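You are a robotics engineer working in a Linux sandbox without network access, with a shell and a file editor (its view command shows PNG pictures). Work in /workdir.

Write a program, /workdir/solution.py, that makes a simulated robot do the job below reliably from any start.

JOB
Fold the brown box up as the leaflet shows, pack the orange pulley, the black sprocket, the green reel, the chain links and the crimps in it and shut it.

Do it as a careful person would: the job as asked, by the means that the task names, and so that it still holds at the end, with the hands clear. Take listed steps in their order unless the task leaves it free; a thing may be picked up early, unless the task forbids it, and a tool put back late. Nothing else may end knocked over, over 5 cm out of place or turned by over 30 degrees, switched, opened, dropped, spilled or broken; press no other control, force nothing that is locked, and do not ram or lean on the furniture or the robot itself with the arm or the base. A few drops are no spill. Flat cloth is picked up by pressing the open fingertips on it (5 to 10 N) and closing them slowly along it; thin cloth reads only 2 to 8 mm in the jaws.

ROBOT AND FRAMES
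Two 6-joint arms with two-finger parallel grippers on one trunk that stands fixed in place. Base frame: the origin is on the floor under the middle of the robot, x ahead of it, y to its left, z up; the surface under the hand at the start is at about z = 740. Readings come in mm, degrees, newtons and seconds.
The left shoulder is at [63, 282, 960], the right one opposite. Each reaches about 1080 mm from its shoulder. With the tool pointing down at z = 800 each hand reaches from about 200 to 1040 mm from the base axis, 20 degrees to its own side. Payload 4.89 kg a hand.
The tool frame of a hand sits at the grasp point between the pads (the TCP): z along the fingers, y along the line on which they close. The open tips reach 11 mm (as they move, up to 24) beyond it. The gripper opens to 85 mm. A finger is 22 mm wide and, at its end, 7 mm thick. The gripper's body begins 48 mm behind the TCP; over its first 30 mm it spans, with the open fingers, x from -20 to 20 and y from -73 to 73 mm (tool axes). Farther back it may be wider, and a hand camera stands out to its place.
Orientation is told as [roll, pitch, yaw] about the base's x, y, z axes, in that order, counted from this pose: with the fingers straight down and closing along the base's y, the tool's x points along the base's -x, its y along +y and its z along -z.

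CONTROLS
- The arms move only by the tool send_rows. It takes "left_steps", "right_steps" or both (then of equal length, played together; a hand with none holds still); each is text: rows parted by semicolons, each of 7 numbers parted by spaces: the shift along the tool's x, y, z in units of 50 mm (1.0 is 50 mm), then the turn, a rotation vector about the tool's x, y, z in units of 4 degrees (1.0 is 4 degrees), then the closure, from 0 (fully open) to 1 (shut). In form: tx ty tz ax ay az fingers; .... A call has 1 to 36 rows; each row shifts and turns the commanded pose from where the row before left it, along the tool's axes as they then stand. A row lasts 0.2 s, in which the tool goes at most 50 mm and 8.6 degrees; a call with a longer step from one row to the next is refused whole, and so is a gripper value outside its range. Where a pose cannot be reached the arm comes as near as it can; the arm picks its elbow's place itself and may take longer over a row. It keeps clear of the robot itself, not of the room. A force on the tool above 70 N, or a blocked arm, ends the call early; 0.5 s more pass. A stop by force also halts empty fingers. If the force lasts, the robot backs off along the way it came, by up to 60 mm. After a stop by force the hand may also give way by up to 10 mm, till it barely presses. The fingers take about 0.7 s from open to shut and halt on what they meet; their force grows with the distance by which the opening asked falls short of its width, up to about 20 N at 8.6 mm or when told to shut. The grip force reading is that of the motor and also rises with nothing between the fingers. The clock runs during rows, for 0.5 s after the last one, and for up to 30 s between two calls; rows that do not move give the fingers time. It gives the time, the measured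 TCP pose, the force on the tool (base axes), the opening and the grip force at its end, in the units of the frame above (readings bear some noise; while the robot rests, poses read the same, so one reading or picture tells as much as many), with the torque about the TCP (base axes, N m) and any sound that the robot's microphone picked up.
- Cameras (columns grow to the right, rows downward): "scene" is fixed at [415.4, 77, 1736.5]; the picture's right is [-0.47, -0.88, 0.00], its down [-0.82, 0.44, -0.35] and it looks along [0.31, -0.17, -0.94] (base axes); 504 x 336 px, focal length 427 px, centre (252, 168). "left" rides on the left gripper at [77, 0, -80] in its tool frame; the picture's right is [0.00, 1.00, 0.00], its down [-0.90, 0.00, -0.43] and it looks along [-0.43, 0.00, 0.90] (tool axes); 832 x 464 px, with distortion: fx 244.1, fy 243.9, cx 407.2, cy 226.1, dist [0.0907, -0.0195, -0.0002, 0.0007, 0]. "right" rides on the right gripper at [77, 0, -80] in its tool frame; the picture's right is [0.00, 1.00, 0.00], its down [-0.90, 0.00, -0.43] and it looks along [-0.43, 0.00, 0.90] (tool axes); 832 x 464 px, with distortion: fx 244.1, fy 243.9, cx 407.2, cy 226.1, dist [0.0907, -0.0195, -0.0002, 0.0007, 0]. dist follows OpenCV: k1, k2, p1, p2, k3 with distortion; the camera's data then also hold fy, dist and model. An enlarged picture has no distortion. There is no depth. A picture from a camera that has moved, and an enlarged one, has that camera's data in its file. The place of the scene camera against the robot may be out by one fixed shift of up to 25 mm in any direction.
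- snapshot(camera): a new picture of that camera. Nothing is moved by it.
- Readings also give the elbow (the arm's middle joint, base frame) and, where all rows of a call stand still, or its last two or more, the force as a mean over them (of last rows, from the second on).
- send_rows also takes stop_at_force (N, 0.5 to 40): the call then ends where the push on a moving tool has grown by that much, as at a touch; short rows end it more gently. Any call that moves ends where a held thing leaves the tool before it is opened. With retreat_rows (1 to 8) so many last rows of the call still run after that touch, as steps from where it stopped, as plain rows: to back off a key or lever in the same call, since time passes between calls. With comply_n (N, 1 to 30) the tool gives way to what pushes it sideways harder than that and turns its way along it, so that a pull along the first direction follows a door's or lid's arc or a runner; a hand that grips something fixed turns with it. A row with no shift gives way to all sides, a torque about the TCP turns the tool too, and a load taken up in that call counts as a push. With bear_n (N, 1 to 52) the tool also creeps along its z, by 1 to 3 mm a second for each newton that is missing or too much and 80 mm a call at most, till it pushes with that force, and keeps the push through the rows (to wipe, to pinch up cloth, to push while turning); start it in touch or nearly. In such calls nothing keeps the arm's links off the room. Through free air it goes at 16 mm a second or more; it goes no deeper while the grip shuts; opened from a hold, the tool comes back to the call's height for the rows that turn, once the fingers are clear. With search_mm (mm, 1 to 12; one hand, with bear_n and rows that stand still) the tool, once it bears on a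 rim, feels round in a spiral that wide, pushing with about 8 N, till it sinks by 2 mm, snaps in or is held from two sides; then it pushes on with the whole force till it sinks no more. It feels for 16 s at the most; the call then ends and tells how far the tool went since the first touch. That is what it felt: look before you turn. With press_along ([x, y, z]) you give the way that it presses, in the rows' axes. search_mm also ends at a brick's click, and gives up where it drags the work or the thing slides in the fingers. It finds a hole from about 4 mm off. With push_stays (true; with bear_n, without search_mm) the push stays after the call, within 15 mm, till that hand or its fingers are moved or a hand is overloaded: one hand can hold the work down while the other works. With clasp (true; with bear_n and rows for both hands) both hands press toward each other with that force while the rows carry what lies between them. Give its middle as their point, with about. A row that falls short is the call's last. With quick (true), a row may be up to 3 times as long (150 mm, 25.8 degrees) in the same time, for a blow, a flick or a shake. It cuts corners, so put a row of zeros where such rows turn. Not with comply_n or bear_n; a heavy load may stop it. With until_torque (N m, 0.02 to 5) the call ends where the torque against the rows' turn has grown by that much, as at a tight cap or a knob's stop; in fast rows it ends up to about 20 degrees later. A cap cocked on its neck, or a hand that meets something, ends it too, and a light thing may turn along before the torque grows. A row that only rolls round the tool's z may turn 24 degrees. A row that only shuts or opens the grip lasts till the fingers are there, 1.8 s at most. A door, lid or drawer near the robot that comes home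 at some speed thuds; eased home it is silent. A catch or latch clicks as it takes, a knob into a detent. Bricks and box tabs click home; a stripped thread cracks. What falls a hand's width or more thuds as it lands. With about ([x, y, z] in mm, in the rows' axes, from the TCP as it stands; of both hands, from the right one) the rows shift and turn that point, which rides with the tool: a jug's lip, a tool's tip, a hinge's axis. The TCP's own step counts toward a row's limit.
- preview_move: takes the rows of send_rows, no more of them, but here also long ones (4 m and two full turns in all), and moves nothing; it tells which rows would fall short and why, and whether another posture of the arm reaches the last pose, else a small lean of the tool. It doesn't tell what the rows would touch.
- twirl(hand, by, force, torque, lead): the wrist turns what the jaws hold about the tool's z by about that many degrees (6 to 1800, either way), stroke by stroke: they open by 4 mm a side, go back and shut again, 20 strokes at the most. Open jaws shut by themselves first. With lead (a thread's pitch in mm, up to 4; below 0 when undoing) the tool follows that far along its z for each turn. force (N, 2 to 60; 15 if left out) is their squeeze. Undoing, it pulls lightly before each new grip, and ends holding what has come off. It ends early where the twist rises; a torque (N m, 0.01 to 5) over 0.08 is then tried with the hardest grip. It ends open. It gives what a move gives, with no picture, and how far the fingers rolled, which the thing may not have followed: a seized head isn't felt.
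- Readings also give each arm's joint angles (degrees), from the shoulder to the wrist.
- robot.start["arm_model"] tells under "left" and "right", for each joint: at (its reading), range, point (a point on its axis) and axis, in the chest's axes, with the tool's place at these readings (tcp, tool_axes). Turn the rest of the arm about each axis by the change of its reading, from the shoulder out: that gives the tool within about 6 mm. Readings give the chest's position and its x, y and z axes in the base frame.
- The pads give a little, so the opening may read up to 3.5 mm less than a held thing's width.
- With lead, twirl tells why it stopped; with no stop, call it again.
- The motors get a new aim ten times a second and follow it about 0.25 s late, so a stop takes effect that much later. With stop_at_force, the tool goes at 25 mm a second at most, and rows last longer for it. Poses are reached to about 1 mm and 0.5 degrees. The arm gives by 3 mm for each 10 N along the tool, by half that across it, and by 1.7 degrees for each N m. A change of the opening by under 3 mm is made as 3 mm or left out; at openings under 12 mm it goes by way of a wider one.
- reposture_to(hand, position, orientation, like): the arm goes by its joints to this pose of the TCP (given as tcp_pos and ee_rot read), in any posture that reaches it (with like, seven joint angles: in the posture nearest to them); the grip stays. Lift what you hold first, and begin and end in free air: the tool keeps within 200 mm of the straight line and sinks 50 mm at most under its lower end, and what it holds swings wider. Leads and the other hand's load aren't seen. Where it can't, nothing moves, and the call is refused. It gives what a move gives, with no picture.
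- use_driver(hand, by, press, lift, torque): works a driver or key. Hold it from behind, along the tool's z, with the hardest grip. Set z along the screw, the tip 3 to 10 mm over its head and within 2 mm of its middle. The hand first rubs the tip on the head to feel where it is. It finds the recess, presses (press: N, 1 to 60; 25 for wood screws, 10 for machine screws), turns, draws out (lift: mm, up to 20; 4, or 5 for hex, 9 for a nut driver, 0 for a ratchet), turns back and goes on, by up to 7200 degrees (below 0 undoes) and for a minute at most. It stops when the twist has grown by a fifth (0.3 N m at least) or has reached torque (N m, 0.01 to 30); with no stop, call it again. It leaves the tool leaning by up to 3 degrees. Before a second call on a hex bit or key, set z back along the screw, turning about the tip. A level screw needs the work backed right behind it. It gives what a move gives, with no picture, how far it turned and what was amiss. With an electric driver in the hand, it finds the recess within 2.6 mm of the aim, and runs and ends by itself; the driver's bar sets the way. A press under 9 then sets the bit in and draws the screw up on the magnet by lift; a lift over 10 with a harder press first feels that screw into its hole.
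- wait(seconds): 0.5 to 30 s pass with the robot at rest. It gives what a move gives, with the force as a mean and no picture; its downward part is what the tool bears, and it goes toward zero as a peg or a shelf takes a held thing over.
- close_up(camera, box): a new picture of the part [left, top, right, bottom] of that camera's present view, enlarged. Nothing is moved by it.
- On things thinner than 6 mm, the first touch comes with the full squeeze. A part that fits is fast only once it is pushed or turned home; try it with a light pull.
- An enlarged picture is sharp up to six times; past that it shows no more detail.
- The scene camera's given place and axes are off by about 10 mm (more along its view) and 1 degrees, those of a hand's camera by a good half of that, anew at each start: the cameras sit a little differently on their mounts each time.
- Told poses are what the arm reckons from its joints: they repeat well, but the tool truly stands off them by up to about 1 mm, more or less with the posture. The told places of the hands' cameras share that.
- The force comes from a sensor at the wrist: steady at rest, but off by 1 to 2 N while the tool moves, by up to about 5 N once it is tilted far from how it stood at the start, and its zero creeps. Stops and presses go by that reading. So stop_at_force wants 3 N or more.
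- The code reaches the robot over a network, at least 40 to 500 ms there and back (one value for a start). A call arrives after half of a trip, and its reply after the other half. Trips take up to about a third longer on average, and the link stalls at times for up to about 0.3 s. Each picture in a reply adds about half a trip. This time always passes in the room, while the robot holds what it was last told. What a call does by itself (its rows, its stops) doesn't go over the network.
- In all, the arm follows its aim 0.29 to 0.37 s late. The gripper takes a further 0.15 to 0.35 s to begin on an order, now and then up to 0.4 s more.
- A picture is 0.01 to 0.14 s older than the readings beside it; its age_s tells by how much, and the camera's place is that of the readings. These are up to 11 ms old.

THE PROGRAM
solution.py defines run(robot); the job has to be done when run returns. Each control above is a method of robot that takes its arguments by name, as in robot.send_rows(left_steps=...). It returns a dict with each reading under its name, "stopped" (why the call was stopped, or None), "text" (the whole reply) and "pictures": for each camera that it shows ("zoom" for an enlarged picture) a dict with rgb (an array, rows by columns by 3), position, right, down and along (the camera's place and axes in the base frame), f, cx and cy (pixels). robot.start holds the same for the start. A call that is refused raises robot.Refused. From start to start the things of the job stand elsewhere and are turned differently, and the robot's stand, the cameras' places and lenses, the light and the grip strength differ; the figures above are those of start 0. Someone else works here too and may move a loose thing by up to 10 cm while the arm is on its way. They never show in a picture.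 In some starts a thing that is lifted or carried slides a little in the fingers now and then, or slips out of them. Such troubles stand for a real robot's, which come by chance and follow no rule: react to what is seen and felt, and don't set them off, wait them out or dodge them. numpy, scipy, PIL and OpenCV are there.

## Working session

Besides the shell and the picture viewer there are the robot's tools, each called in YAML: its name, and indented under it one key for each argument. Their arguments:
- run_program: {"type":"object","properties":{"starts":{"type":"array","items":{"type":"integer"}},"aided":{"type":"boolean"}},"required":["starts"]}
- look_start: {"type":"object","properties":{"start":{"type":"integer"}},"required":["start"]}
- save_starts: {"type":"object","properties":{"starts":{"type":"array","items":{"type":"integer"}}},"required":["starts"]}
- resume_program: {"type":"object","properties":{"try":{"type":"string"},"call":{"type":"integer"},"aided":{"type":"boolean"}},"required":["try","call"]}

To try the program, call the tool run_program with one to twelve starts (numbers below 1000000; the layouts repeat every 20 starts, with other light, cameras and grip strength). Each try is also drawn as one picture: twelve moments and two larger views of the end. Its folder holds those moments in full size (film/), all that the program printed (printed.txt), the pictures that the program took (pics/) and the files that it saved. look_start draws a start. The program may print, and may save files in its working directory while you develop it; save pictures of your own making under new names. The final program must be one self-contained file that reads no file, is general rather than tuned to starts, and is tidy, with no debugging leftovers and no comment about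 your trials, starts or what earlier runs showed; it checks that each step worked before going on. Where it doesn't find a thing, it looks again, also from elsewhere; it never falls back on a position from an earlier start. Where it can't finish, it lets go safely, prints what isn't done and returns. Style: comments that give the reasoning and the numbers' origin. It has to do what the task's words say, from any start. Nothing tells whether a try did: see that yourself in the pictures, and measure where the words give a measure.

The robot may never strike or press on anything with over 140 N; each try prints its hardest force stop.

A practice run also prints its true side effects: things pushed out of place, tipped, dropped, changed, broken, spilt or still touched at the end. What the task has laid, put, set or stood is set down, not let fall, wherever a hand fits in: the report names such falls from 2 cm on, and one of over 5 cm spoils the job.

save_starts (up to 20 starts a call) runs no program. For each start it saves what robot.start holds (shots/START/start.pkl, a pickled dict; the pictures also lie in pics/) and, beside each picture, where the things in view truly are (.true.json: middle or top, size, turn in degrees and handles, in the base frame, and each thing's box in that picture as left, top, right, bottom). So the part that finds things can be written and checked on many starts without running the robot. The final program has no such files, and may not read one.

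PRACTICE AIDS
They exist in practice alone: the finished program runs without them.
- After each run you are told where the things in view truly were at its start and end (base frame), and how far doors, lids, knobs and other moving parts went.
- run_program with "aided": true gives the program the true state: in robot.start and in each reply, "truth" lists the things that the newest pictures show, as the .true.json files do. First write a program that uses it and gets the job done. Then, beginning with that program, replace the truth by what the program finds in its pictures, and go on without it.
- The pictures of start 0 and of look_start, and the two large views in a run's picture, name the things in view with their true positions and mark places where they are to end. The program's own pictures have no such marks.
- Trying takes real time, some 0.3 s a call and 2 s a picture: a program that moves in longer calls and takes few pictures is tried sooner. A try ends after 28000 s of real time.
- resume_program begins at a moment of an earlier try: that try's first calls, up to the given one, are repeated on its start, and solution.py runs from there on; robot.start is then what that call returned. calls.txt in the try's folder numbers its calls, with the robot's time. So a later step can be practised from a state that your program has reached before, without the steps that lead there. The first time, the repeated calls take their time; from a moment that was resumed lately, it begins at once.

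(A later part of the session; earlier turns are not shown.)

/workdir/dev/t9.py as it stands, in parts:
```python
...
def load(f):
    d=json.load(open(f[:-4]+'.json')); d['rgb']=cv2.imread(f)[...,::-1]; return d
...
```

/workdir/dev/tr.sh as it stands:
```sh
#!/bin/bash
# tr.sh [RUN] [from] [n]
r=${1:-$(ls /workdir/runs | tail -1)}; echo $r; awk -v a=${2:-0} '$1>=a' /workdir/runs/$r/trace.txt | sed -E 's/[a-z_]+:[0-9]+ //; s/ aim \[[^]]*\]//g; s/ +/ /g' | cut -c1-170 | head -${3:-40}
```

run_program:
  starts: [21,25,34,28,29,30]
  aided: true

```text
start 21: the program ran to its end; ended at 1035 s after 404 calls; force stops 0; side effects: none; picture: runs/060_start21/film.png
truly, at the start (base frame, mm): brown box middle [740.0, -181.0, 741.0], turned 167.0 degrees; orange pulley middle [665.0, 170.0, 758.0], turned -90.0 degrees; brown box inside top [740.0, -182.0, 743.0], turned 167.0 degrees; black sprocket middle [705.0, 90.0, 758.0], turned -90.0 degrees; green reel middle [750.0, 170.0, 759.0], turned -90.0 degrees; chain links middle [795.0, 90.0, 759.0], turned -90.0 degrees; crimps middle [840.0, 170.0, 759.0], turned -90.0 degrees; brown box right side middle [630.0, -155.0, 741.0], turned to 0.0 degrees (shut 90.0, open 0.0); brown box right front ear middle [655.0, -51.0, 741.0], turned to -0.0 degrees (shut 90.0, open 0.0); brown box right back ear middle [606.0, -258.0, 741.0], turned to 0.0 degrees (shut 90.0, open 0.0); brown box front wall middle [764.0, -78.0, 741.0], turned to -0.0 degrees (shut 90.0, open 0.0); brown box back wall middle [716.0, -284.0, 741.0], turned to -0.0 degrees (shut 90.0, open 0.0); brown box right lid wing middle [592.0, -361.0, 741.0], turned to 0.0 degrees (shut 90.0, open 0.0); brown box wall top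 middle [771.0, -51.0, 741.0], turned to -0.0 degrees (shut 90.0, open 0.0); brown box inner wall middle [777.0, -25.0, 741.0], turned to 0.0 degrees (shut 90.0, open 0.0); goods board middle [750.0, 130.0, 745.0], turned -90.0 degrees
truly, at the end (base frame, mm): brown box middle [635.0, -99.0, 741.0], turned 180.0 degrees; orange pulley middle [683.0, -124.0, 751.0], turned -90.0 degrees; brown box inside top [635.0, -101.0, 743.0], turned 180.0 degrees; black sprocket middle [586.0, -121.0, 751.0], turned -76.0 degrees; green reel middle [635.0, -137.0, 752.0], turned -105.0 degrees; chain links middle [663.0, -67.0, 752.0], turned -90.0 degrees; crimps middle [606.0, -68.0, 752.0], turned 30.0 degrees; brown box wall top middle [635.0, -21.0, 790.0], turned to 81.6 degrees (shut 90.0, open 0.0); brown box right side middle [546.0, -99.0, 766.0], turned to 88.8 degrees (shut 90.0, open 0.0); brown box inner wall middle [635.0, -24.0, 767.0], turned to 97.4 degrees (shut 90.0, open 0.0); brown box lid flap middle [634.0, -351.0, 845.0], turned to 77.1 degrees (shut 90.0, open 0.0); brown box front wall middle [635.0, -17.0, 766.0], turned to 89.5 degrees (shut 90.0, open 0.0); brown box right back ear middle [572.0, -176.0, 766.0], turned to 92.9 degrees (shut 90.0, open 0.0); brown box right lid wing middle [542.0, -287.0, 802.0], turned to 64.8 degrees (shut 90.0, open 0.0); brown box left side middle [725.0, -99.0, 766.0], turned to 88.8 degrees (shut 90.0, open 0.0); brown box left back ear middle [698.0, -175.0, 766.0], turned to 95.0 degrees (shut 90.0, open 0.0)
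truly, parts that move: brown box right side turns from 90 (shut) to 0 (open) degrees: 0 at the start, -0.3 to 139.1 on the way, 88.8 at the end; brown box right front ear turns from 90 (shut) to 0 (open) degrees: -0 at the start, -9.5 to 163.3 on the way, 89.6 at the end; brown box right back ear turns from 90 (shut) to 0 (open) degrees: 0 at the start, -9.5 to 172 on the way, 92.9 at the end; brown box front wall turns from 90 (shut) to 0 (open) degrees: -0 at the start, -0 to 90.5 on the way, 89.5 at the end; brown box back wall turns from 90 (shut) to 0 (open) degrees: -0 at the start, -0.1 to 42.4 on the way, 42.4 at the end; brown box right lid wing turns from 90 (shut) to 0 (open) degrees: 0 at the start, -2.6 to 111 on the way, 64.8 at the end; brown box wall top turns from 90 (shut) to 0 (open) degrees: -0 at the start, -0 to 97.4 on the way, 81.6 at the end; brown box inner wall turns from 90 (shut) to 0 (open) degrees: 0 at the start, 0 to 108.9 on the way, 97.4 at the end
3) e0.6 reel(1,-37,3) e1.5 link(29,32,3) e1.4 y-2
    315 out crim(209,269,10) e1.6 y-2
    317 out crim(208,268,10) e0.7 y0
  324 l (130, 0) [634.3 -98.6   0.3] err [0.3 0.3 0.3] nbe 83/93
  331 l (153, 0) [633.6 -98.3   0.3] err [-0.4  0.5  0.3] 
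    331 in pull(49,-24,3) e1.0 spro(-49,-22,3) e0.8 reel(1,-37,3) e1.5 link(29,33,3) e1.8 y-2 crim(-27,31,3) e1.3 y-1
== shut_lid call 331 t 805
  333 l (174, 0) [633.1 -97.4   0.1] err [-1.   1.4 -0. ] 
  349 l (164, 5) [635.  -98.3   0.2] err [-0.1  0.5  0.1] nw 88/65 nbe 83/93 lid 3/37
  351 l (157, 3) [634.8 -97.6   0. ] err [-0.2  1.3  0. ] nw 88/65
  370 l (156, 6) [635.3 -98.6  -0.1] err [ 0.2  0.1 -0.2] nbe 83/93 nw 88/65
  372 l (157, 4) [634.9 -97.5  -0.1] err [-0.1  1.3 -0.1] nw 88/65
  391 l (196, 0) [635.5 -98.6  -0. ] err [0.6 0.6 0.1] nbe 83/93 flap 88/77 nw 88/65
Stopped: the lid does not stay shut. Not done: shut lid.
  394 end [635.5 -98.6  -0. ] err [ 0.5  0.5 -0. ] flap 88/77 nbe 83/93 nw 88/65
calls 394 t 1034.6 cpu 21

start 25: the program ran to its end; ended at 1084 s after 386 calls; force stops 0; side effects: none; picture: runs/060_start25/film.png
truly, at the start (base frame, mm): brown box middle [719.0, -168.0, 741.0], turned 178.0 degrees; orange pulley middle [665.0, 170.0, 758.0], turned -90.0 degrees; brown box inside top [719.0, -170.0, 743.0], turned 178.0 degrees; black sprocket middle [705.0, 90.0, 758.0], turned -90.0 degrees; green reel middle [750.0, 170.0, 759.0], turned -90.0 degrees; chain links middle [795.0, 90.0, 759.0], turned -90.0 degrees; crimps middle [840.0, 170.0, 759.0], turned -90.0 degrees; brown box right back ear middle [602.0, -270.0, 741.0], turned to 0.0 degrees (shut 90.0, open 0.0); brown box back wall middle [715.0, -274.0, 741.0], turned to -0.0 degrees (shut 90.0, open 0.0); brown box right lid wing middle [609.0, -374.0, 741.0], turned to 0.0 degrees (shut 90.0, open 0.0); brown box right side middle [606.0, -164.0, 741.0], turned to 0.0 degrees (shut 90.0, open 0.0); brown box lid middle [712.0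, -374.0, 741.0], turned to 0.0 degrees (shut 90.0, open 0.0); brown box left back ear middle [828.0, -277.0, 741.0], turned to 0.0 degrees (shut 90.0, open 0.0); brown box left lid wing middle [815.0, -381.0, 741.0], turned to 0.0 degrees (shut 90.0, open 0.0); brown box lid flap middle [709.0, -470.0, 741.0], turned to 0.0 degrees (shut 90.0, open 0.0); brown box left side middle [832.0, -172.0, 741.0], turned to 0.0 degrees (shut 90.0, open 0.0)
truly, at the end (base frame, mm): brown box middle [635.0, -100.0, 741.0], turned -180.0 degrees; orange pulley middle [683.0, -123.0, 751.0], turned -90.0 degrees; brown box inside top [635.0, -102.0, 743.0], turned -180.0 degrees; black sprocket middle [585.0, -122.0, 751.0], turned -76.0 degrees; green reel middle [634.0, -136.0, 752.0], turned -105.0 degrees; chain links middle [664.0, -68.0, 752.0], turned -90.0 degrees; crimps middle [606.0, -69.0, 752.0], turned 30.0 degrees; brown box wall top middle [635.0, -22.0, 790.0], turned to 81.3 degrees (shut 90.0, open 0.0); brown box right side middle [546.0, -100.0, 766.0], turned to 88.8 degrees (shut 90.0, open 0.0); brown box lid flap middle [636.0, -343.0, 860.0], turned to 75.9 degrees (shut 90.0, open 0.0); brown box right front ear middle [574.0, -22.0, 766.0], turned to 89.6 degrees (shut 90.0, open 0.0); brown box inner wall middle [635.0, -25.0, 767.0], turned to 97.8 degrees (shut 90.0, open 0.0); brown box front wall middle [635.0, -18.0, 766.0], turned to 89.5 degrees (shut 90.0, open 0.0); brown box right back ear middle [573.0, -177.0, 766.0], turned to 92.9 degrees (shut 90.0, open 0.0); brown box right lid wing middle [544.0, -283.0, 811.0], turned to 65.3 degrees (shut 90.0, open 0.0); brown box left side middle [724.0, -100.0, 766.0], turned to 89.0 degrees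 (shut 90.0, open 0.0)
truly, parts that move: brown box right back ear turns from 90 (shut) to 0 (open) degrees: 0 at the start, -8 to 172 on the way, 92.9 at the end; brown box back wall turns from 90 (shut) to 0 (open) degrees: -0 at the start, -0.1 to 43 on the way, 9.4 at the end; brown box right lid wing turns from 90 (shut) to 0 (open) degrees: 0 at the start, 0 to 111.5 on the way, 65.3 at the end; brown box right side turns from 90 (shut) to 0 (open) degrees: 0 at the start, -0.2 to 138.4 on the way, 88.8 at the end; brown box lid turns from 90 (shut) to 0 (open) degrees: 0 at the start, -3.7 to 74.3 on the way, 27.6 at the end; brown box left back ear turns from 90 (shut) to 0 (open) degrees: 0 at the start, -11.8 to 172 on the way, 93 at the end; brown box left lid wing turns from 90 (shut) to 0 (open) degrees: 0 at the start, 0 to 148.6 on the way, 88.1 at the end; brown box lid flap turns from 90 (shut) to 0 (open) degrees: 0 at the start, 0 to 143 on the way, 75.9 at the end
 err [-0.1  1.2  0.1] nbe 83/94
  317 l (241, 0) [633.7 -98.    0.3] err [-0.2  1.6 -0.1] 
    317 in pull(49,-23,3) e1.5 spro(-50,-22,3) e1.8 reel(-1,-36,3) e2.4 link(31,32,3) e2.4 y-2 crim(-27,32,3) e3.3 y-0
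== shut_lid call 317 t 860
  319 l (172, 0) [633.2 -97.3   0.4] err [-0.6  2.3 -0. ] 
   > 331 ['shut_lid:1479', 'bring_lid_down:1473'] stopped in row 3 (right hand): the held thing left the tool; the commanded pose is now the
  336 l (140, 6) [634.6 -98.    0.5] err [0.6 1.8 0.4] nw 88/65 nbe 82/93 lid 4/38
  338 l (165, 8) [634.2 -96.9   0.2] err [ 0.1  2.7 -0. ] nw 88/65
  357 l (198, 0) [635.1 -98.4   0.4] err [ 0.2  1.2 -0. ] nbe 82/93 flap 88/76 nw 88/65
  359 l (166, 0) [634.9 -97.1   0.3] err [ 0.   2.5 -0.2] flap 88/76 nw 88/65
  373 l (190, 0) [635.6 -98.6   0.3] err [0.6 1.2 0.2] nbe 83/93 flap 88/76 nw 88/65
Stopped: the lid does not stay shut. Not done: shut lid.
  376 end [635.6 -98.6   0.3] err [0.6 1.3 0.3] flap 88/76 nbe 83/93 nw 88/65
calls 376 t 1083.5 cpu 20

start 34: the program ran to its end; ended at 896 s after 372 calls; force stops 0; side effects: none; picture: runs/060_start34/film.png
truly, at the start (base frame, mm): brown box middle [738.0, -91.0, 741.0], turned 159.0 degrees; orange pulley middle [665.0, 270.0, 758.0], turned -90.0 degrees; brown box inside top [738.0, -92.0, 743.0], turned 159.0 degrees; black sprocket middle [705.0, 190.0, 758.0], turned -90.0 degrees; green reel middle [750.0, 270.0, 759.0], turned -90.0 degrees; chain links middle [795.0, 190.0, 759.0], turned -90.0 degrees; crimps middle [840.0, 270.0, 759.0], turned -90.0 degrees; brown box right back ear middle [595.0, -148.0, 741.0], turned to 0.0 degrees (shut 90.0, open 0.0); brown box right lid wing middle [567.0, -249.0, 741.0], turned to 0.0 degrees (shut 90.0, open 0.0); brown box right side middle [633.0, -50.0, 741.0], turned to 0.0 degrees (shut 90.0, open 0.0); brown box back wall middle [700.0, -189.0, 741.0], turned to -0.0 degrees (shut 90.0, open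 0.0); goods board middle [750.0, 230.0, 745.0], turned -90.0 degrees; brown box lid middle [664.0, -283.0, 741.0], turned to 0.0 degrees (shut 90.0, open 0.0); brown box right front ear middle [672.0, 50.0, 741.0], turned to -0.0 degrees (shut 90.0, open 0.0); duster middle [824.0, 529.0, 760.0], its own corners [[754.0, 443.0, 741.0], [852.0, 486.0, 741.0], [919.0, 648.0, 758.0], [801.0, 462.0, 798.0]], 27% lying open; brown box lid flap middle [630.0, -373.0, 741.0], turned to 0.0 degrees (shut 90.0, open 0.0)
truly, at the end (base frame, mm): brown box lid middle [635.0, -4.0, 786.0], turned to 92.1 degrees (shut 90.0, open 0.0); brown box wall top middle [633.0, 79.0, 790.0], turned to 85.8 degrees (shut 90.0, open 0.0); brown box right lid wing middle [550.0, -4.0, 768.0], turned to 87.8 degrees (shut 90.0, open 0.0); brown box right side middle [546.0, -1.0, 766.0], turned to 89.7 degrees (shut 90.0, open 0.0); brown box inner wall middle [633.0, 75.0, 766.0], turned to 93.3 degrees (shut 90.0, open 0.0); brown box lid flap middle [634.0, 72.0, 763.0], turned to 88.2 degrees (shut 90.0, open 0.0); brown box front wall middle [633.0, 82.0, 766.0], turned to 89.4 degrees (shut 90.0, open 0.0); brown box right back ear middle [575.0, -77.0, 766.0], turned to 95.1 degrees (shut 90.0, open 0.0); brown box back wall middle [637.0, -81.0, 766.0], turned to 90.4 degrees (shut 90.0, open 0.0); brown box left side middle [724.0, 3.0, 766.0], turned to 89.6 degrees (shut 90.0, open 0.0); goods board middle [750.0, 230.0, 745.0], turned -90.0 degrees; box leaflet middle [978.0, -118.0, 885.0], turned -89.0 degrees
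truly, parts that move: brown box right back ear turns from 90 (shut) to 0 (open) degrees: 0 at the start, -10.4 to 172 on the way, 95.1 at the end; brown box right lid wing turns from 90 (shut) to 0 (open) degrees: 0 at the start, -0.5 to 111.8 on the way, 87.8 at the end; brown box right side turns from 90 (shut) to 0 (open) degrees: 0 at the start, -0.2 to 139.5 on the way, 89.7 at the end; brown box back wall turns from 90 (shut) to 0 (open) degrees: -0 at the start, -0.1 to 90.4 on the way, 90.4 at the end; brown box lid turns from 90 (shut) to 0 (open) degrees: 0 at the start, -2.9 to 92.1 on the way, 92.1 at the end; brown box right front ear turns from 90 (shut) to 0 (open) degrees: -0 at the start, -10.5 to 166.4 on the way, 89.6 at the end; brown box lid flap turns from 90 (shut) to 0 (open) degrees: 0 at the start, 0 to 143.4 on the way, 88.2 at the end; brown box front wall turns from 90 (shut) to 0 (open) degrees: -0 at the start, -0 to 90.7 on the way, 89.4 at the end
y-0
  313 l (78, 1) [633.1  -1.5   1.5] err [-1.  -1.9 -0.1] nbe 85/95
  320 l (151, 0) [633.2  -1.    1.7] err [-0.8 -1.4  0.2] 
    320 in pull(52,-27,3) e1.6 spro(-50,-23,3) e1.7 reel(1,-39,3) e0.7 link(26,28,3) e1.0 y-1
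    322 out crim(217,264,10) e2.0 y-1
    324 out crim(215,264,10) e0.4 y0
  331 l (104, 0) [634.6  -1.7   1.6] err [ 0.6 -2.1  0.1] nbe 85/95
  338 l (149, 0) [633.4  -0.8   1.7] err [-1.1 -1.2  0.3] 
    338 in pull(52,-27,3) e1.4 spro(-50,-23,3) e1.3 reel(1,-39,3) e0.4 link(27,29,3) e0.6 y1 crim(-24,26,3) e1.1 y-2
== shut_lid call 338 t 814
  340 l (161, 0) [634.5   1.5   1. ] err [-0.1  1.3 -0.2] 
   > 354 ['shut_lid:1479', 'bring_lid_down:1473'] stopped in row 3 (right hand): the held thing left the tool; the commanded pose is now the
  359 l (276, 0) [635.1  -0.2   1.4] err [ 0.2 -1.1  0.1] lid 88/92 nw 88/88 flap 88/88 nbe 83/95
The box is folded, packed and shut.
  362 end [635.1  -0.2   1.4] err [ 0.1 -1.   0.1] nbe 83/95 bw 91/90
calls 362 t 895.9 cpu 20

start 28: the program ran to its end; ended at 869 s after 362 calls; force stops 0; side effects: none; picture: runs/060_start28/film.png
truly, at the start (base frame, mm): brown box middle [671.0, -188.0, 741.0], turned 173.0 degrees; orange pulley middle [615.0, 170.0, 758.0], turned -90.0 degrees; brown box inside top [671.0, -190.0, 743.0], turned 173.0 degrees; black sprocket middle [655.0, 90.0, 758.0], turned -90.0 degrees; green reel middle [700.0, 170.0, 759.0], turned -90.0 degrees; chain links middle [745.0, 90.0, 759.0], turned -90.0 degrees; crimps middle [790.0, 170.0, 759.0], turned -90.0 degrees; brown box back wall middle [658.0, -293.0, 741.0], turned to -0.0 degrees (shut 90.0, open 0.0); brown box left back ear middle [771.0, -306.0, 741.0], turned to 0.0 degrees (shut 90.0, open 0.0); brown box lid middle [646.0, -393.0, 741.0], turned to 0.0 degrees (shut 90.0, open 0.0); brown box left lid wing middle [748.0, -409.0, 741.0], turned to 0.0 degrees (shut 90.0, open 0.0); box leaflet middle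 [923.0, -188.0, 885.0], turned -92.0 degrees; goods board middle [700.0, 130.0, 745.0], turned -90.0 degrees; duster middle [774.0, 429.0, 760.0], its own corners [[704.0, 343.0, 741.0], [802.0, 386.0, 741.0], [869.0, 548.0, 758.0], [751.0, 362.0, 798.0]], 27% lying open; brown box left side middle [784.0, -202.0, 741.0], turned to 0.0 degrees (shut 90.0, open 0.0); brown box right back ear middle [546.0, -279.0, 741.0], turned to 0.0 degrees (shut 90.0, open 0.0)
truly, at the end (base frame, mm): brown box lid middle [585.0, -105.0, 786.0], turned to 91.9 degrees (shut 90.0, open 0.0); brown box wall top middle [586.0, -22.0, 790.0], turned to 80.8 degrees (shut 90.0, open 0.0); brown box right lid wing middle [500.0, -102.0, 768.0], turned to 87.8 degrees (shut 90.0, open 0.0); brown box right side middle [496.0, -100.0, 766.0], turned to 89.6 degrees (shut 90.0, open 0.0); brown box inner wall middle [586.0, -26.0, 767.0], turned to 98.2 degrees (shut 90.0, open 0.0); brown box lid flap middle [586.0, -29.0, 763.0], turned to 88.5 degrees (shut 90.0, open 0.0); brown box front wall middle [586.0, -19.0, 766.0], turned to 89.5 degrees (shut 90.0, open 0.0); brown box right back ear middle [523.0, -177.0, 766.0], turned to 93.4 degrees (shut 90.0, open 0.0); brown box back wall middle [585.0, -182.0, 766.0], turned to 90.6 degrees (shut 90.0, open 0.0); brown box left side middle [675.0, -101.0, 766.0], turned to 89.7 degrees (shut 90.0, open 0.0); goods board middle [700.0, 130.0, 745.0], turned -90.0 degrees; box leaflet middle [923.0, -188.0, 885.0], turned -92.0 degrees
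truly, parts that move: brown box back wall turns from 90 (shut) to 0 (open) degrees: -0 at the start, -0.1 to 90.6 on the way, 90.6 at the end; brown box left back ear turns from 90 (shut) to 0 (open) degrees: 0 at the start, -11.6 to 172 on the way, 96.3 at the end; brown box lid turns from 90 (shut) to 0 (open) degrees: 0 at the start, -3.3 to 91.9 on the way, 91.9 at the end; brown box left lid wing turns from 90 (shut) to 0 (open) degrees: 0 at the start, 0 to 148 on the way, 87.8 at the end; brown box left side turns from 90 (shut) to 0 (open) degrees: 0 at the start, 0 to 140.1 on the way, 89.7 at the end; brown box right back ear turns from 90 (shut) to 0 (open) degrees: 0 at the start, -9.3 to 172 on the way, 93.4 at the end; brown box right lid wing turns from 90 (shut) to 0 (open) degrees: 0 at the start, -3.9 to 110.8 on the way, 87.8 at the end; brown box lid flap turns from 90 (shut) to 0 (open) degrees: 0 at the start, 0 to 143.1 on the way, 88.5 at the end
03 l (100, 0) [ 584.6 -100.7   -0.4] err [-0.5 -0.3  0. ] 
  310 l (151, 0) [ 583.8 -101.1   -0.4] err [-1.3 -0.8  0.1] 
    310 in pull(51,-25,3) e1.0 spro(-50,-24,3) e0.8 reel(-1,-38,3) e0.7 link(27,32,3) e0.6 y-1
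    312 out crim(205,273,10) e1.3 y-1
    314 out crim(204,272,10) e0.7 y0
  321 l (129, 0) [ 584.4 -101.7   -0.2] err [-0.6 -1.3  0.3] 
  328 l (151, 0) [ 583.9 -101.1   -0.4] err [-1.2 -0.8 -0. ] 
    328 in pull(51,-25,3) e0.9 spro(-50,-24,3) e0.9 reel(-1,-38,3) e0.7 link(27,32,3) e0.6 y-2 crim(-31,29,3) e0.1 y-0
== shut_lid call 328 t 787
  330 l (165, 0) [ 584.9 -100.2   -0.4] err [-0.2  0.2 -0. ] 
   > 344 ['shut_lid:1479', 'bring_lid_down:1473'] stopped in row 3 (right hand): the held thing left the tool; the commanded pose is now the
  349 l (288, 0) [ 584.8 -101.    -0.4] err [-0.2 -0.2  0.2] lid 88/92 nw 88/88 flap 88/88 nbe 83/93
The box is folded, packed and shut.
  352 end [ 584.8 -101.    -0.4] err [-0.4 -0.4 -0. ] nbe 83/93 bw 91/91
calls 352 t 868.9 cpu 19

start 29: the program ran to its end; ended at 1016 s after 428 calls; force stops 0; side effects: none; picture: runs/060_start29/film.png
truly, at the start (base frame, mm): brown box middle [647.0, -154.0, 741.0], turned 170.0 degrees; orange pulley middle [565.0, 220.0, 758.0], turned -90.0 degrees; brown box inside top [647.0, -156.0, 743.0], turned 170.0 degrees; black sprocket middle [605.0, 140.0, 758.0], turned -90.0 degrees; green reel middle [650.0, 220.0, 759.0], turned -90.0 degrees; chain links middle [695.0, 140.0, 759.0], turned -90.0 degrees; crimps middle [740.0, 220.0, 759.0], turned -90.0 degrees; brown box right side middle [536.0, -135.0, 741.0], turned to 0.0 degrees (shut 90.0, open 0.0); brown box right front ear middle [555.0, -29.0, 741.0], turned to -0.0 degrees (shut 90.0, open 0.0); brown box right back ear middle [517.0, -238.0, 741.0], turned to 0.0 degrees (shut 90.0, open 0.0); duster middle [724.0, 479.0, 760.0], its own corners [[654.0, 393.0, 741.0], [752.0, 436.0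, 741.0], [819.0, 598.0, 758.0], [701.0, 412.0, 798.0]], 27% lying open; brown box front wall middle [666.0, -50.0, 741.0], turned to -0.0 degrees (shut 90.0, open 0.0); brown box wall top middle [671.0, -23.0, 741.0], turned to -0.0 degrees (shut 90.0, open 0.0); brown box back wall middle [628.0, -259.0, 741.0], turned to -0.0 degrees (shut 90.0, open 0.0); brown box inner wall middle [675.0, 3.0, 741.0], turned to 0.0 degrees (shut 90.0, open 0.0); brown box left side middle [759.0, -174.0, 741.0], turned to 0.0 degrees (shut 90.0, open 0.0)
truly, at the end (base frame, mm): brown box middle [539.0, -43.0, 741.0], turned 179.0 degrees; orange pulley middle [585.0, -70.0, 751.0], turned -89.0 degrees; brown box inside top [539.0, -44.0, 743.0], turned 179.0 degrees; black sprocket middle [489.0, -66.0, 751.0], turned -77.0 degrees; green reel middle [538.0, -81.0, 752.0], turned -106.0 degrees; chain links middle [567.0, -12.0, 752.0], turned -91.0 degrees; crimps middle [510.0, -13.0, 752.0], turned 29.0 degrees; brown box lid flap middle [534.0, -253.0, 885.0], turned to 85.2 degrees (shut 90.0, open 0.0); brown box right side middle [451.0, -41.0, 766.0], turned to 91.6 degrees (shut 90.0, open 0.0); brown box wall top middle [541.0, 36.0, 790.0], turned to 86.9 degrees (shut 90.0, open 0.0); brown box inner wall middle [541.0, 32.0, 766.0], turned to 92.2 degrees (shut 90.0, open 0.0); brown box right back ear middle [476.0, -119.0, 765.0], turned to 91.0 degrees (shut 90.0, open 0.0); brown box right lid wing middle [443.0, -206.0, 825.0], turned to 65.6 degrees (shut 90.0, open 0.0); brown box front wall middle [541.0, 39.0, 766.0], turned to 89.4 degrees (shut 90.0, open 0.0); brown box left side middle [629.0, -45.0, 766.0], turned to 89.0 degrees (shut 90.0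, open 0.0); brown box left back ear middle [600.0, -121.0, 766.0], turned to 92.7 degrees (shut 90.0, open 0.0)
truly, parts that move: brown box right side turns from 90 (shut) to 0 (open) degrees: 0 at the start, -0.4 to 139.5 on the way, 91.6 at the end; brown box right front ear turns from 90 (shut) to 0 (open) degrees: -0 at the start, -10.3 to 164.8 on the way, 89.6 at the end; brown box right back ear turns from 90 (shut) to 0 (open) degrees: 0 at the start, -10.3 to 171.8 on the way, 91 at the end; brown box front wall turns from 90 (shut) to 0 (open) degrees: -0 at the start, -0 to 90.7 on the way, 89.4 at the end; brown box wall top turns from 90 (shut) to 0 (open) degrees: -0 at the start, -0 to 98.4 on the way, 86.9 at the end; brown box back wall turns from 90 (shut) to 0 (open) degrees: -0 at the start, -0.1 to 42.4 on the way, 42.4 at the end; brown box inner wall turns from 90 (shut) to 0 (open) degrees: 0 at the start, 0 to 109 on the way, 92.2 at the end; brown box left side turns from 90 (shut) to 0 (open) degrees: 0 at the start, 0 to 139.9 on the way, 89 at the end
ull(49,-26,3) e0.4 spro(-49,-24,3) e0.2 reel(0,-37,3) e1.2 link(28,32,3) e0.9 y2 crim(-27,31,3) e1.2 y-1
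== shut_lid call 358 t 826
  360 l (163, 0) [532.9 -47.8  -0.7] err [-0.   0.9  0.2] flap 128/85
   > 372 ['shut_lid:1479', 'bring_lid_down:1473'] stopped in row 4 (right hand): the held thing left the tool; the commanded pose is now the
  377 l (168, 11) [533.6 -48.9  -0.9] err [-0.3 -0.2 -0. ] nw 88/66 lid -22/37
  379 l (159, 0) [533.8 -47.8  -0.9] err [-0.1  0.8 -0. ] nw 88/66
  396 l (163, 6) [533.9 -49.2  -0.8] err [-0.   0.1 -0. ] nw 88/66 nbe 87/91 lid 0/38
  398 l (158, 4) [534.9 -48.   -0.8] err [ 0.9  1.2 -0.1] nw 88/66
   > 407 ['bring_lid_down:1468', 'let_up:772'] stopped in row 5 (right hand): the held thing left the tool; the commanded pose is now the
  414 l (160, 6) [539.  -42.9  -1.4] err [ 0.1 -0.2  0.2] ns 89/92 nw 88/66
Stopped: the lid does not stay shut. Not done: shut lid.
  417 end [539.  -42.9  -1.4] err [ 0.1 -0.3  0.2] nw 88/66
calls 417 t 1016.0 cpu 24

start 30: the program ran to its end; ended at 771 s after 350 calls; force stops 0; side effects: spare sprocket was dropped, not set down; black sprocket was let fall 7 cm into its place; picture: runs/060_start30/film.png
truly, at the start (base frame, mm): brown box middle [714.0, -189.0, 741.0], turned 161.0 degrees; orange pulley middle [665.0, 170.0, 758.0], turned -90.0 degrees; brown box inside top [713.0, -191.0, 743.0], turned 161.0 degrees; black sprocket middle [705.0, 90.0, 758.0], turned -90.0 degrees; green reel middle [750.0, 170.0, 759.0], turned -90.0 degrees; chain links middle [795.0, 90.0, 759.0], turned -90.0 degrees; crimps middle [840.0, 170.0, 759.0], turned -90.0 degrees; brown box right side middle [607.0, -151.0, 741.0], turned to 0.0 degrees (shut 90.0, open 0.0); brown box right back ear middle [572.0, -251.0, 741.0], turned to 0.0 degrees (shut 90.0, open 0.0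); brown box right front ear middle [643.0, -50.0, 741.0], turned to -0.0 degrees (shut 90.0, open 0.0); brown box right lid wing middle [547.0, -352.0, 741.0], turned to 0.0 degrees (shut 90.0, open 0.0); brown box back wall middle [678.0, -289.0, 741.0], turned to -0.0 degrees (shut 90.0, open 0.0); brown box front wall middle [749.0, -89.0, 741.0], turned to -0.0 degrees (shut 90.0, open 0.0); brown box lid middle [645.0, -384.0, 741.0], turned to 0.0 degrees (shut 90.0, open 0.0); brown box wall top middle [758.0, -63.0, 741.0], turned to -0.0 degrees (shut 90.0, open 0.0); brown box inner wall middle [767.0, -38.0, 741.0], turned to 0.0 degrees (shut 90.0, open 0.0)
truly, at the end (base frame, mm): 
truly, parts that move: brown box right side turns from 90 (shut) to 0 (open) degrees: 0 at the start, -0.4 to 139.5 on the way, 88.7 at the end; brown box right back ear turns from 90 (shut) to 0 (open) degrees: 0 at the start, -10.3 to 172 on the way, 92.2 at the end; brown box right front ear turns from 90 (shut) to 0 (open) degrees: -0 at the start, -10.3 to 165.5 on the way, 89.6 at the end; brown box right lid wing turns from 90 (shut) to 0 (open) degrees: 0 at the start, -1 to 108.3 on the way, 63.1 at the end; brown box back wall turns from 90 (shut) to 0 (open) degrees: -0 at the start, -0.1 to 90.6 on the way, 42.4 at the end; brown box front wall turns from 90 (shut) to 0 (open) degrees: -0 at the start, -0 to 90.6 on the way, 89.5 at the end; brown box lid turns from 90 (shut) to 0 (open) degrees: 0 at the start, -3.2 to 16.9 on the way, 4.2 at the end; brown box wall top turns from 90 (shut) to 0 (open) degrees: -0 at the start, -0 to 98.1 on the way, 80.5 at the end
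10 out spro(16,117,0) e6.6 reel(121,271,10) e1.1 link(171,190,10) e5.2 y1 crim(214,271,10) e1.9 y-1
    312 out spro(18,117,0) e8.7 reel(121,269,10) e2.2
  317 l (142, 0) [ 632.  -102.6    0.9] err [-0.2  0.2  0.4] 
    317 in pull(50,-22,3) e1.2
    319 out reel(122,271,10) e0.6 link(169,190,10) e2.9 y1 crim(213,270,10) e1.6 y-2
    321 out reel(122,271,10) e0.3 link(166,191,10) e0.6 y0 crim(213,271,10) e1.3 y1
    323 out spro(16,117,0) e7.1 reel(121,271,10) e0.7 link(171,190,10) e5.0 y-0 crim(214,270,10) e1.7 y-2
    325 out spro(18,116,0) e8.8 reel(121,268,10) e2.6
  330 l (143, 0) [ 632.1 -102.9    0.8]  fbe 95 nbe 86 nw 63 fw 87 flap 85 bw 42 lid 5
    330 in pull(49,-22,3)
    332 out reel(121,271,10) link(169,190,10) crim(213,271,10)
    334 out reel(121,271,10) link(165,191,10) crim(212,271,10)
    336 out spro(15,117,0) reel(121,271,10) link(170,191,10) crim(213,271,10)
Stopped: the black sprocket does not get into the box. Not done: pack, shut lid.
calls 338 t 770.6 cpu 24
```

```bash
cd /workdir; grep -n '== \|back wall\|bw ' runs/060_start21/printed.txt | cut -c1-150 | tail -8; dev/tr.sh 060_start21 332 22; dev/tr.sh 060_start25 318 22; dev/tr.sh 060_start29 359 22
```

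```text
14:== fold_back_ears call 82 t 192
17:== fold_front_ears call 96 t 228
22:== fold_front_wall call 121 t 290
24:== fold_lid_flaps call 155 t 394
33:== raise_back_wall call 212 t 550
38:== pack call 238 t 620
43:  252 l (70, 0) [633.6 -98.9   0.2] err [-0.4 -0.2  0.2] bw 42/42 nbe 85/93
66:== shut_lid call 331 t 805
060_start21
332 t809 look:846 | l tip [ -0.2 130. 150.5] F [-0.6 -0.9 0. ] w 0.0 g 26 
334 t814 bring_lid_down:1461 | r tip [ -31.2 -235.4 102.3] F [1. 1.3 0.7] w 0.0 g 25 
335 t816 bring_lid_down:1463 | l tip [ 9.6 83.5 57.8] F [0.3 0.5 0.7] w 0.0 g 27 
336 t818 bring_lid_down:1464 | l tip [ 9.3 83.6 49.3] F [-0.4 -0.1 3.1] w 0.0 g 22 
337 t821 bear:763 | l tip [ 9.4 83.3 48.8] F [-5.3 1.7 21.2] w 0.0 g 22 
338 t829 tuck_wings:1447 | r tip [-31.1 -41. 164.1] F [-0.4 -1.4 -0.1] w 0.0 g 22 lid=23 
339 t833 tuck_wings:1449 | r tip [-59. -34.8 153.9] F [-2.9 -0.1 0.2] w 60.5 g 2 nw=81 
340 t839 tuck_wings:1450 | r tip [-58.7 28.4 101.3] F [0.4 0.4 1.1] w 60.1 g 0 nw=87 lid=59 
341 t843 tuck_wings:1453 | r tip [-30.5 21.9 111.9] F [-1.2 0.2 0.6] w 0.0 g 23 
342 t846 bring_lid_down:1466 | r tip [-31. 33.7 84.9] F [ 0.1 -0.3 1.9] w 0.0 g 23 flap=96 lid=74 ['stopped in row 11 (right hand): the force on the tool change']
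343 t848 let_up:772 | l tip [10. 83.2 64.1] F [-1.1 0.1 -0.7] w 0.0 g 27 
344 t849 bring_lid_down:1469 | l tip [ 9.7 150.2 99.7] F [ 1.1 -0.7 -0.3] w 0.0 g 27 flap=94 
345 t852 bring_lid_down:1473 | r tip [-30.4 13.9 183.6] F [-0.3 0.2 -0.7] w 0.0 g 27 flap=84 nw=65 lid=40 
346 t856 park:905 | r tip [-119.6 -260.3 220.8] F [-1. -1.1 0.2] w 0.0 g 27 
347 t866 | l tip [ 9.8 150.1 99.7] F [-0.1 0.1 0.6] w 0.0 g 26 r tip [-119.5 -260.4 220.9] F [0.2 0.3 0. ] w 0.0 g 27 
348 t870 look:846 | l tip [-60.6 20. 140.5] F [0.6 0.5 0.1] w 0.0 g 26 lid=37 
350 t874 look:846 | l tip [ 0.3 130.7 150.6] F [-0.7 -0.1 0.5] w 0.0 g 27 
352 t878 bring_lid_down:1461 | r tip [ -30.3 -126.6 169.8] F [ 2.4 -0.2 4.6] w 0.0 g 23 lid=76 
353 t880 bring_lid_down:1463 | l tip [10.1 83.3 57.8] F [-0.6 0.1 -0.2] w 0.0 g 26 
354 t882 bring_lid_down:1464 | l tip [ 9.9 83.6 49.3] F [ 0.7 -0.2 0.9] w 0.0 g 23 ['stopped in row 5 (left hand): the force on the tool changed ']
355 t886 bear:763 | l tip [ 9.9 82.9 49. ] F [-4.8 1.4 20.8] w 0.0 g 23 ffe=90 
356 t894 tuck_wings:1447 | r tip [ -31.5 -109.5 166.4] F [-1.2 0.5 -3.9] w 0.0 g 27 lid=40 
060_start25
318 t865 look:846 | l tip [ -0.5 129.7 149.6] F [ 1.3 -0.5 0.4] w 0.0 g 19 
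320 t870 bring_lid_down:1461 | r tip [ -31.6 -238.2 100.3] F [ 0.4 -2.2 2.2] w 0.0 g 17 
321 t873 bring_lid_down:1463 | l tip [ 9.1 84.4 57.3] F [-0.8 -0.4 -0.6] w 0.0 g 18 
322 t875 bring_lid_down:1464 | l tip [10.1 83.1 49.5] F [ 0.6 -0.7 -0.2] w 0.0 g 13 ['stopped in row 5 (left hand): the force on the tool changed ']
323 t879 bear:763 | l tip [10.3 82.1 49. ] F [-4.6 1.9 19.7] w 0.0 g 13 ffe=90 
324 t886 tuck_wings:1447 | r tip [-31.8 -41.3 164.2] F [ 0.5 -1.1 -0.2] w 0.0 g 13 lid=23 
325 t890 tuck_wings:1449 | r tip [-60. -35.3 153.1] F [-3. -1.1 -1.3] w 60.5 g 2 nw=80 
326 t896 tuck_wings:1450 | r tip [-58.5 28.1 101.9] F [-0. -1.5 0.7] w 60.1 g 1 nw=87 lid=59 
327 t900 tuck_wings:1453 | r tip [-30.7 22.2 112.4] F [-0.1 0.1 0.1] w 0.0 g 12 
328 t903 bring_lid_down:1466 | r tip [-31.6 33.7 85.4] F [ 0.7 -0.1 0.1] w 0.0 g 13 flap=96 iw=98 lid=74 ['stopped in row 11 (right hand): the force on the tool change']
329 t905 let_up:772 | l tip [10. 82.8 64.2] F [-0.4 0.4 0. ] w 0.0 g 19 flap=94 
330 t907 bring_lid_down:1469 | l tip [ 10.2 150.1 99.9] F [ 1.2 -0.5 0.1] w 0.0 g 19 
331 t909 bring_lid_down:1473 | r tip [-30.7 25.8 124.8] F [ 0.2 -0.1 -0.3] w 0.0 g 14 flap=85 lid=63 ['stopped in row 3 (right hand): the held thing left the tool;']
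332 t911 bring_lid_down:1473 | r tip [-31.8 13.3 185.4] F [ 0.2 0.1 -0.7] w 0.0 g 17 nw=65 lid=40 
333 t915 park:905 | r tip [-120.4 -259.8 219.7] F [-0.6 2.2 -1.8] w 0.0 g 17 
334 t926 | l tip [ 10.2 150.1 99.9] F [-0.7 0.6 0. ] w 0.0 g 19 r tip [-120.3 -259.6 219.7] F [-0.2 -0.1 0.2] w 0.0 g 16 
335 t930 look:846 | l tip [-59.8 19.7 139.7] F [0.6 0.6 0.1] w 0.0 g 19 lid=38 
337 t934 look:846 | l tip [ -0.6 130.8 149.9] F [-0.7 0.3 -0.1] w 0.0 g 18 
339 t940 bring_lid_down:1461 | r tip [ -30.3 -115.3 173.7] F [ 0.7 -2.8 5.4] w 0.0 g 13 flap=109 lid=66 
340 t942 bring_lid_down:1463 | l tip [10.2 83.3 58.3] F [ 0.4 -0.9 0.1] w 0.0 g 18 
341 t944 bring_lid_down:1464 | l tip [ 9.8 83.6 49. ] F [-1.2 0.6 3.5] w 0.0 g 13 
342 t948 bear:763 | l tip [10. 82.7 48.7] F [-7.2 1.7 19.4] w 0.0 g 13 
060_start29
359 t830 look:846 | l tip [ -0.4 129.7 149.4] F [-0.1 -1. 1.3] w 0.0 g 29 
361 t835 bring_lid_down:1461 | r tip [ -31.4 -238.9 98.9] F [-1.8 -0.6 0.9] w 0.0 g 29 
362 t837 bring_lid_down:1463 | l tip [ 9.2 83.6 58.4] F [ 0.1 0.2 -0.1] w 0.0 g 28 
363 t839 bring_lid_down:1464 | l tip [ 9.6 83.7 49.8] F [-0.3 -0.2 0.3] w 0.0 g 26 ['stopped in row 6 (left hand): the force on the tool changed ']
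364 t842 bear:763 | l tip [ 9.8 83.3 49.2] F [-4.7 2. 18.7] w 0.0 g 25 
365 t849 tuck_wings:1447 | r tip [-31.1 -41.4 164.1] F [ 0.1 -2. 0.9] w 0.0 g 26 lid=22 
366 t854 tuck_wings:1449 | r tip [-59.5 -35.2 153.3] F [-1.1 -1.9 0.4] w 60.5 g 2 nw=83 
367 t859 tuck_wings:1450 | r tip [-58.2 27.7 101.4] F [ 1.2 -1.2 0.1] w 59.9 g 1 nw=87 lid=58 
368 t862 tuck_wings:1453 | r tip [-30.8 22.2 112.1] F [-0.5 -0.8 1.3] w 0.0 g 26 
369 t865 bring_lid_down:1466 | r tip [-31. 34. 84.5] F [ 1.3 -0.9 1. ] w 0.0 g 27 flap=96 lid=75 ['stopped in row 11 (right hand): the force on the tool change']
370 t867 let_up:772 | l tip [10.2 83.9 65.1] F [-0.2 0.1 -0.4] w 0.0 g 28 flap=94 
371 t869 bring_lid_down:1469 | l tip [ 9.7 148.8 100.4] F [ 0.1 -1.1 -0.5] w 0.0 g 28 
372 t870 bring_lid_down:1473 | r tip [-30.4 23.5 134.7] F [ 0.2 -0.6 -0.7] w 0.0 g 27 flap=85 lid=62 ['stopped in row 4 (right hand): the held thing left the tool;']
373 t872 bring_lid_down:1473 | r tip [-31.3 13.9 185.1] F [ 0.4 0.3 -0.4] w 0.0 g 27 nw=66 lid=39 
374 t876 park:905 | r tip [-120.5 -259.9 220.3] F [ 1.5 0.8 -0.7] w 0.0 g 27 
375 t886 | l tip [ 9.8 148.6 100.4] F [0.3 1. 0.8] w 0.0 g 28 r tip [-120.5 -259.8 220.2] F [-0.1 -0. -0.3] w 0.0 g 27 
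376 t890 look:846 | l tip [-60.1 20. 140. ] F [0.2 2. 0.5] w 0.0 g 28 lid=37 
378 t894 look:846 | l tip [ 0. 130. 150.] F [ 0.4 -1.2 -0.3] w 0.0 g 28 
380 t898 bring_lid_down:1461 | r tip [ -30.9 -185. 134.5] F [-1.7 -1.7 1. ] w 0.0 g 27 
381 t900 bring_lid_down:1463 | l tip [ 9.6 83.6 58.1] F [-0.9 0.4 0.3] w 0.0 g 28 
382 t902 bring_lid_down:1464 | l tip [ 9.8 83.7 49.7] F [-0.6 0.1 2.9] w 0.0 g 26 
383 t906 bear:763 | l tip [ 9.8 83.4 49.3] F [-5. 1.8 18.9] w 0.0 g 26 
```

```bash
cd /workdir; sed -n '/== pack/,$p' runs/060_start30/printed.txt | cut -c1-170 | head -24; n=$(grep '== pack' runs/060_start30/printed.txt | awk '{print $4}'); dev/tr.sh 060_start30 $((n+18)) 22
```

```text
== pack call 244 t 611
  247 l (147, 0) [632.4 -99.    0.5] err [-0.5 -0.4  0.1] 
    247 in
    249 out pull(35,269,10) e0.5 spro(74,188,10) e0.1 reel(119,268,10) e0.5 link(167,188,10) e2.5 y2 crim(211,268,10) e1.6 y-2
    251 out pull(34,269,10) e1.1
  258 l (61, 0) [632.5 -99.6   0.5] err [-0.2 -0.7  0. ] nbe 86/92
  265 l (147, 0) [632.4 -99.1   0.5] err [-0.5 -0.5  0.1] 
    265 in pull(49,-24,3) e0.5
    267 out spro(74,189,10) e0.4 reel(119,268,10) e0.8 link(166,188,10) e2.0 y1 crim(211,268,10) e1.7 y-2
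    269 out spro(75,189,10) e0.5 reel(119,268,10) e0.7
   > 274 ['pack:1440', 'transfer:1404'] stopped in row 9 (left hand): the held thing left the tool; the commanded pose is now the 
  278 l (136, 0) [ 632.  -102.6    0.9] err [-0.2  0.2  0.4] 
    278 in pull(49,-22,3) e1.0
    280 out reel(121,271,10) e0.9 link(168,190,10) e2.5 y1 crim(213,270,10) e1.6 y-2
    282 out reel(121,270,10) e0.8 link(166,191,10) e0.4 y0 crim(213,270,10) e1.1 y1
    284 out spro(16,117,0) e7.1 reel(122,271,10) e0.4 link(172,190,10) e6.5 y2 crim(214,270,10) e2.2 y-2
    286 out spro(18,116,0) e8.7 reel(121,268,10) e2.7
  291 l (140, 0) [ 632.2 -102.7    0.7] err [0.  0.2 0.2] 
    291 in pull(49,-22,3) e0.8
    293 out reel(120,271,10) e1.0 link(168,191,10) e2.5 y1 crim(212,271,10) e1.2 y-2
    295 out reel(121,271,10) e0.4 link(166,192,10) e1.3 y-0 crim(212,271,10) e1.0 y1
    297 out spro(15,117,0) e6.9 reel(121,271,10) e0.7 link(170,191,10) e4.8 y1 crim(213,271,10) e2.3 y-2
    299 out spro(18,116,0) e8.8
  304 l (141, 0) [ 632.  -102.8    0.9] err [-0.2  0.1  0.4] 
060_start30
262 t647 release:780 | l tip [ 47.1 -23.3 6.4] F [-0.3 0.4 0.6] w 53.2 g 0 
263 t649 let_go:1385 | l tip [ 47.6 -23.7 74.7] F [-0.4 0.4 0.3] w 53.2 g 0 
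264 t651 look:846 | l tip [ 14.4 -0.3 149.8] F [-0.3 -0.1 0.2] w 53.2 g 0 
266 t654 seek:1294 | l tip [108.5 226.1 200.5] F [ 0.7 -0.3 0.1] w 60.5 g 0 
268 t657 approach:1361 | l tip [ 74.6 189. 73.5] F [-0.3 0.4 -0.1] w 37.2 g 0 
270 t659 approach:1361 | l tip [ 74.8 189. 73.8] F [-0.4 0. 0.3] w 37.2 g 0 
271 t662 take:1372 | l tip [ 74.7 189.1 18.4] F [ 0.4 -0.1 -0.6] w 37.2 g 0 
272 t664 take:1377 | l tip [ 74.2 189.3 18.4] F [ 0.6 -0.7 0. ] w 24.5 g 29 
273 t666 take:1378 | l tip [ 74.5 189.1 74.2] F [ 0.4 -0.2 -1.4] w 24.5 g 28 
274 t668 transfer:1404 | l tip [-5.6 50.8 73.4] F [0.3 0.2 0. ] w 13.2 g 0 ['stopped in row 9 (left hand): the held thing left the tool; ']
275 t670 release:780 | l tip [-5.7 50.8 73.5] F [ 0.3 -0. -0.4] w 23.2 g 0 
276 t671 let_go:1385 | l tip [-5.7 50.8 73.5] F [ 0.2 0.2 -0.5] w 23.2 g 0 
277 t673 look:846 | l tip [ 14.6 -0.3 150.6] F [-0.4 -0.1 -0.6] w 23.2 g 0 
279 t676 seek:1294 | l tip [110.7 229.8 199.1] F [-0.1 -0.6 0.4] w 60.0 g 0 
281 t679 seek:1294 | l tip [140.4 118.6 199.2] F [0.8 0.3 0.3] w 60.0 g 0 
283 t681 seek:1294 | l tip [ 30.8 228.8 200.5] F [-0.7 -0.5 0.1] w 60.0 g 0 
285 t684 approach:1361 | l tip [ 15.9 116.5 74.5] F [ 1.2 0.4 -0.4] w 37.5 g 0 
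287 t687 approach:1361 | l tip [ 18. 116.2 73.8] F [-0.5 0. 0.2] w 37.5 g 0 
288 t690 take:1372 | l tip [ 18.3 115.5 19.6] F [ 0.6 -0.3 1. ] w 37.5 g 0 ['stopped in row 14 (left hand): the force on the tool changed']
289 t692 take:1374 | l tip [ 17. 116.5 73.7] F [ 0.7 0.4 -0.9] w 37.5 g 0 
290 t694 look:846 | l tip [ 15.7 -0.8 150. ] F [-1.5 -0.2 0.5] w 37.5 g 0 
292 t697 seek:1294 | l tip [109.5 229.7 200. ] F [ 0.1 -0.4 0.1] w 60.0 g 0 
```

```bash
cd /workdir; cat dev/show.py; ls runs/060_start30/pics | tail -30 | tr '\n' ' '; python3 - <<'E'
import pickle,numpy as np,cv2
L=pickle.load(open('runs/060_start30/log.pkl','rb'))
ims=[]
for l in L:
    if l['n'] in (269,284,286):
        print(l['n'],[ {k:v for k,v in t.items() if k!='box'} for t in l['truth'] if 'sprock' in t['name']])
        ims.append(l['pic']['rgb'][0:300,200:620,::-1])
cv2.imwrite('pics/m.png',cv2.resize(np.hstack(ims),None,fx=1.3,fy=1.3))
E
```

```text
"show.py run n1 n2 ... : refit and draw"
exec(open('/workdir/dev/vt.py').read())
d=glob.glob('/workdir/runs/%s*'%sys.argv[1])[0]; L=pickle.load(open(d+'/log.pkl','rb')); ims=[]
for l in L:
    if 'frame' in l and str(l['n']) in sys.argv[2:]:
        v=View(l['hand'],l['pic'],l['mounts'][l['hand']]); f=Fit([v],Frame(*l['frame']),l['angles'],l['doubts'])
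        tp,ta=true_pose(l['truth']); print(l['n'],f.tallies,f.frame.pose-(tp if tp is not None else 0),f.sigma,{k:(round(f.angles[k]),ta.get(k)) for k in l['doubts']}); ims.append(draw(f,0))
if len(ims)%2: ims.append(ims[0]*0)
cv2.imwrite('/workdir/pics/m.png',np.vstack([np.hstack(ims[i:i+2]) for i in range(0,len(ims),2)]))
355_left.json 355_left.png 361_left.json 361_left.png 363_left.json 363_left.png 365_left.json 365_left.png 367_left.json 367_left.png 370_left.json 370_left.png 376_left.json 376_left.png 378_left.json 378_left.png 381_left.json 381_left.png 383_left.json 383_left.png 386_left.json 386_left.png 392_left.json 392_left.png 394_left.json 394_left.png 396_left.json 396_left.png 398_left.json 398_left.png 269 [{'name': 'black sprocket', 'centre': [705.0, 90.0, 758.0], 'size': [39.0, 45.0, 17.0], 'yaw': -90.0, 'tilt': 0, 'foot_top_z': [750.0, 767.0]}]
284 [{'name': 'black sprocket', 'centre': [642.0, 20.0, 748.0], 'size': [39.0, 45.0, 17.0], 'yaw': 89.0, 'tilt': 180, 'foot_top_z': [740.0, 757.0]}]
286 [{'name': 'black sprocket', 'centre': [642.0, 20.0, 748.0], 'size': [39.0, 45.0, 17.0], 'yaw': 89.0, 'tilt': 180, 'foot_top_z': [740.0, 757.0]}]
```

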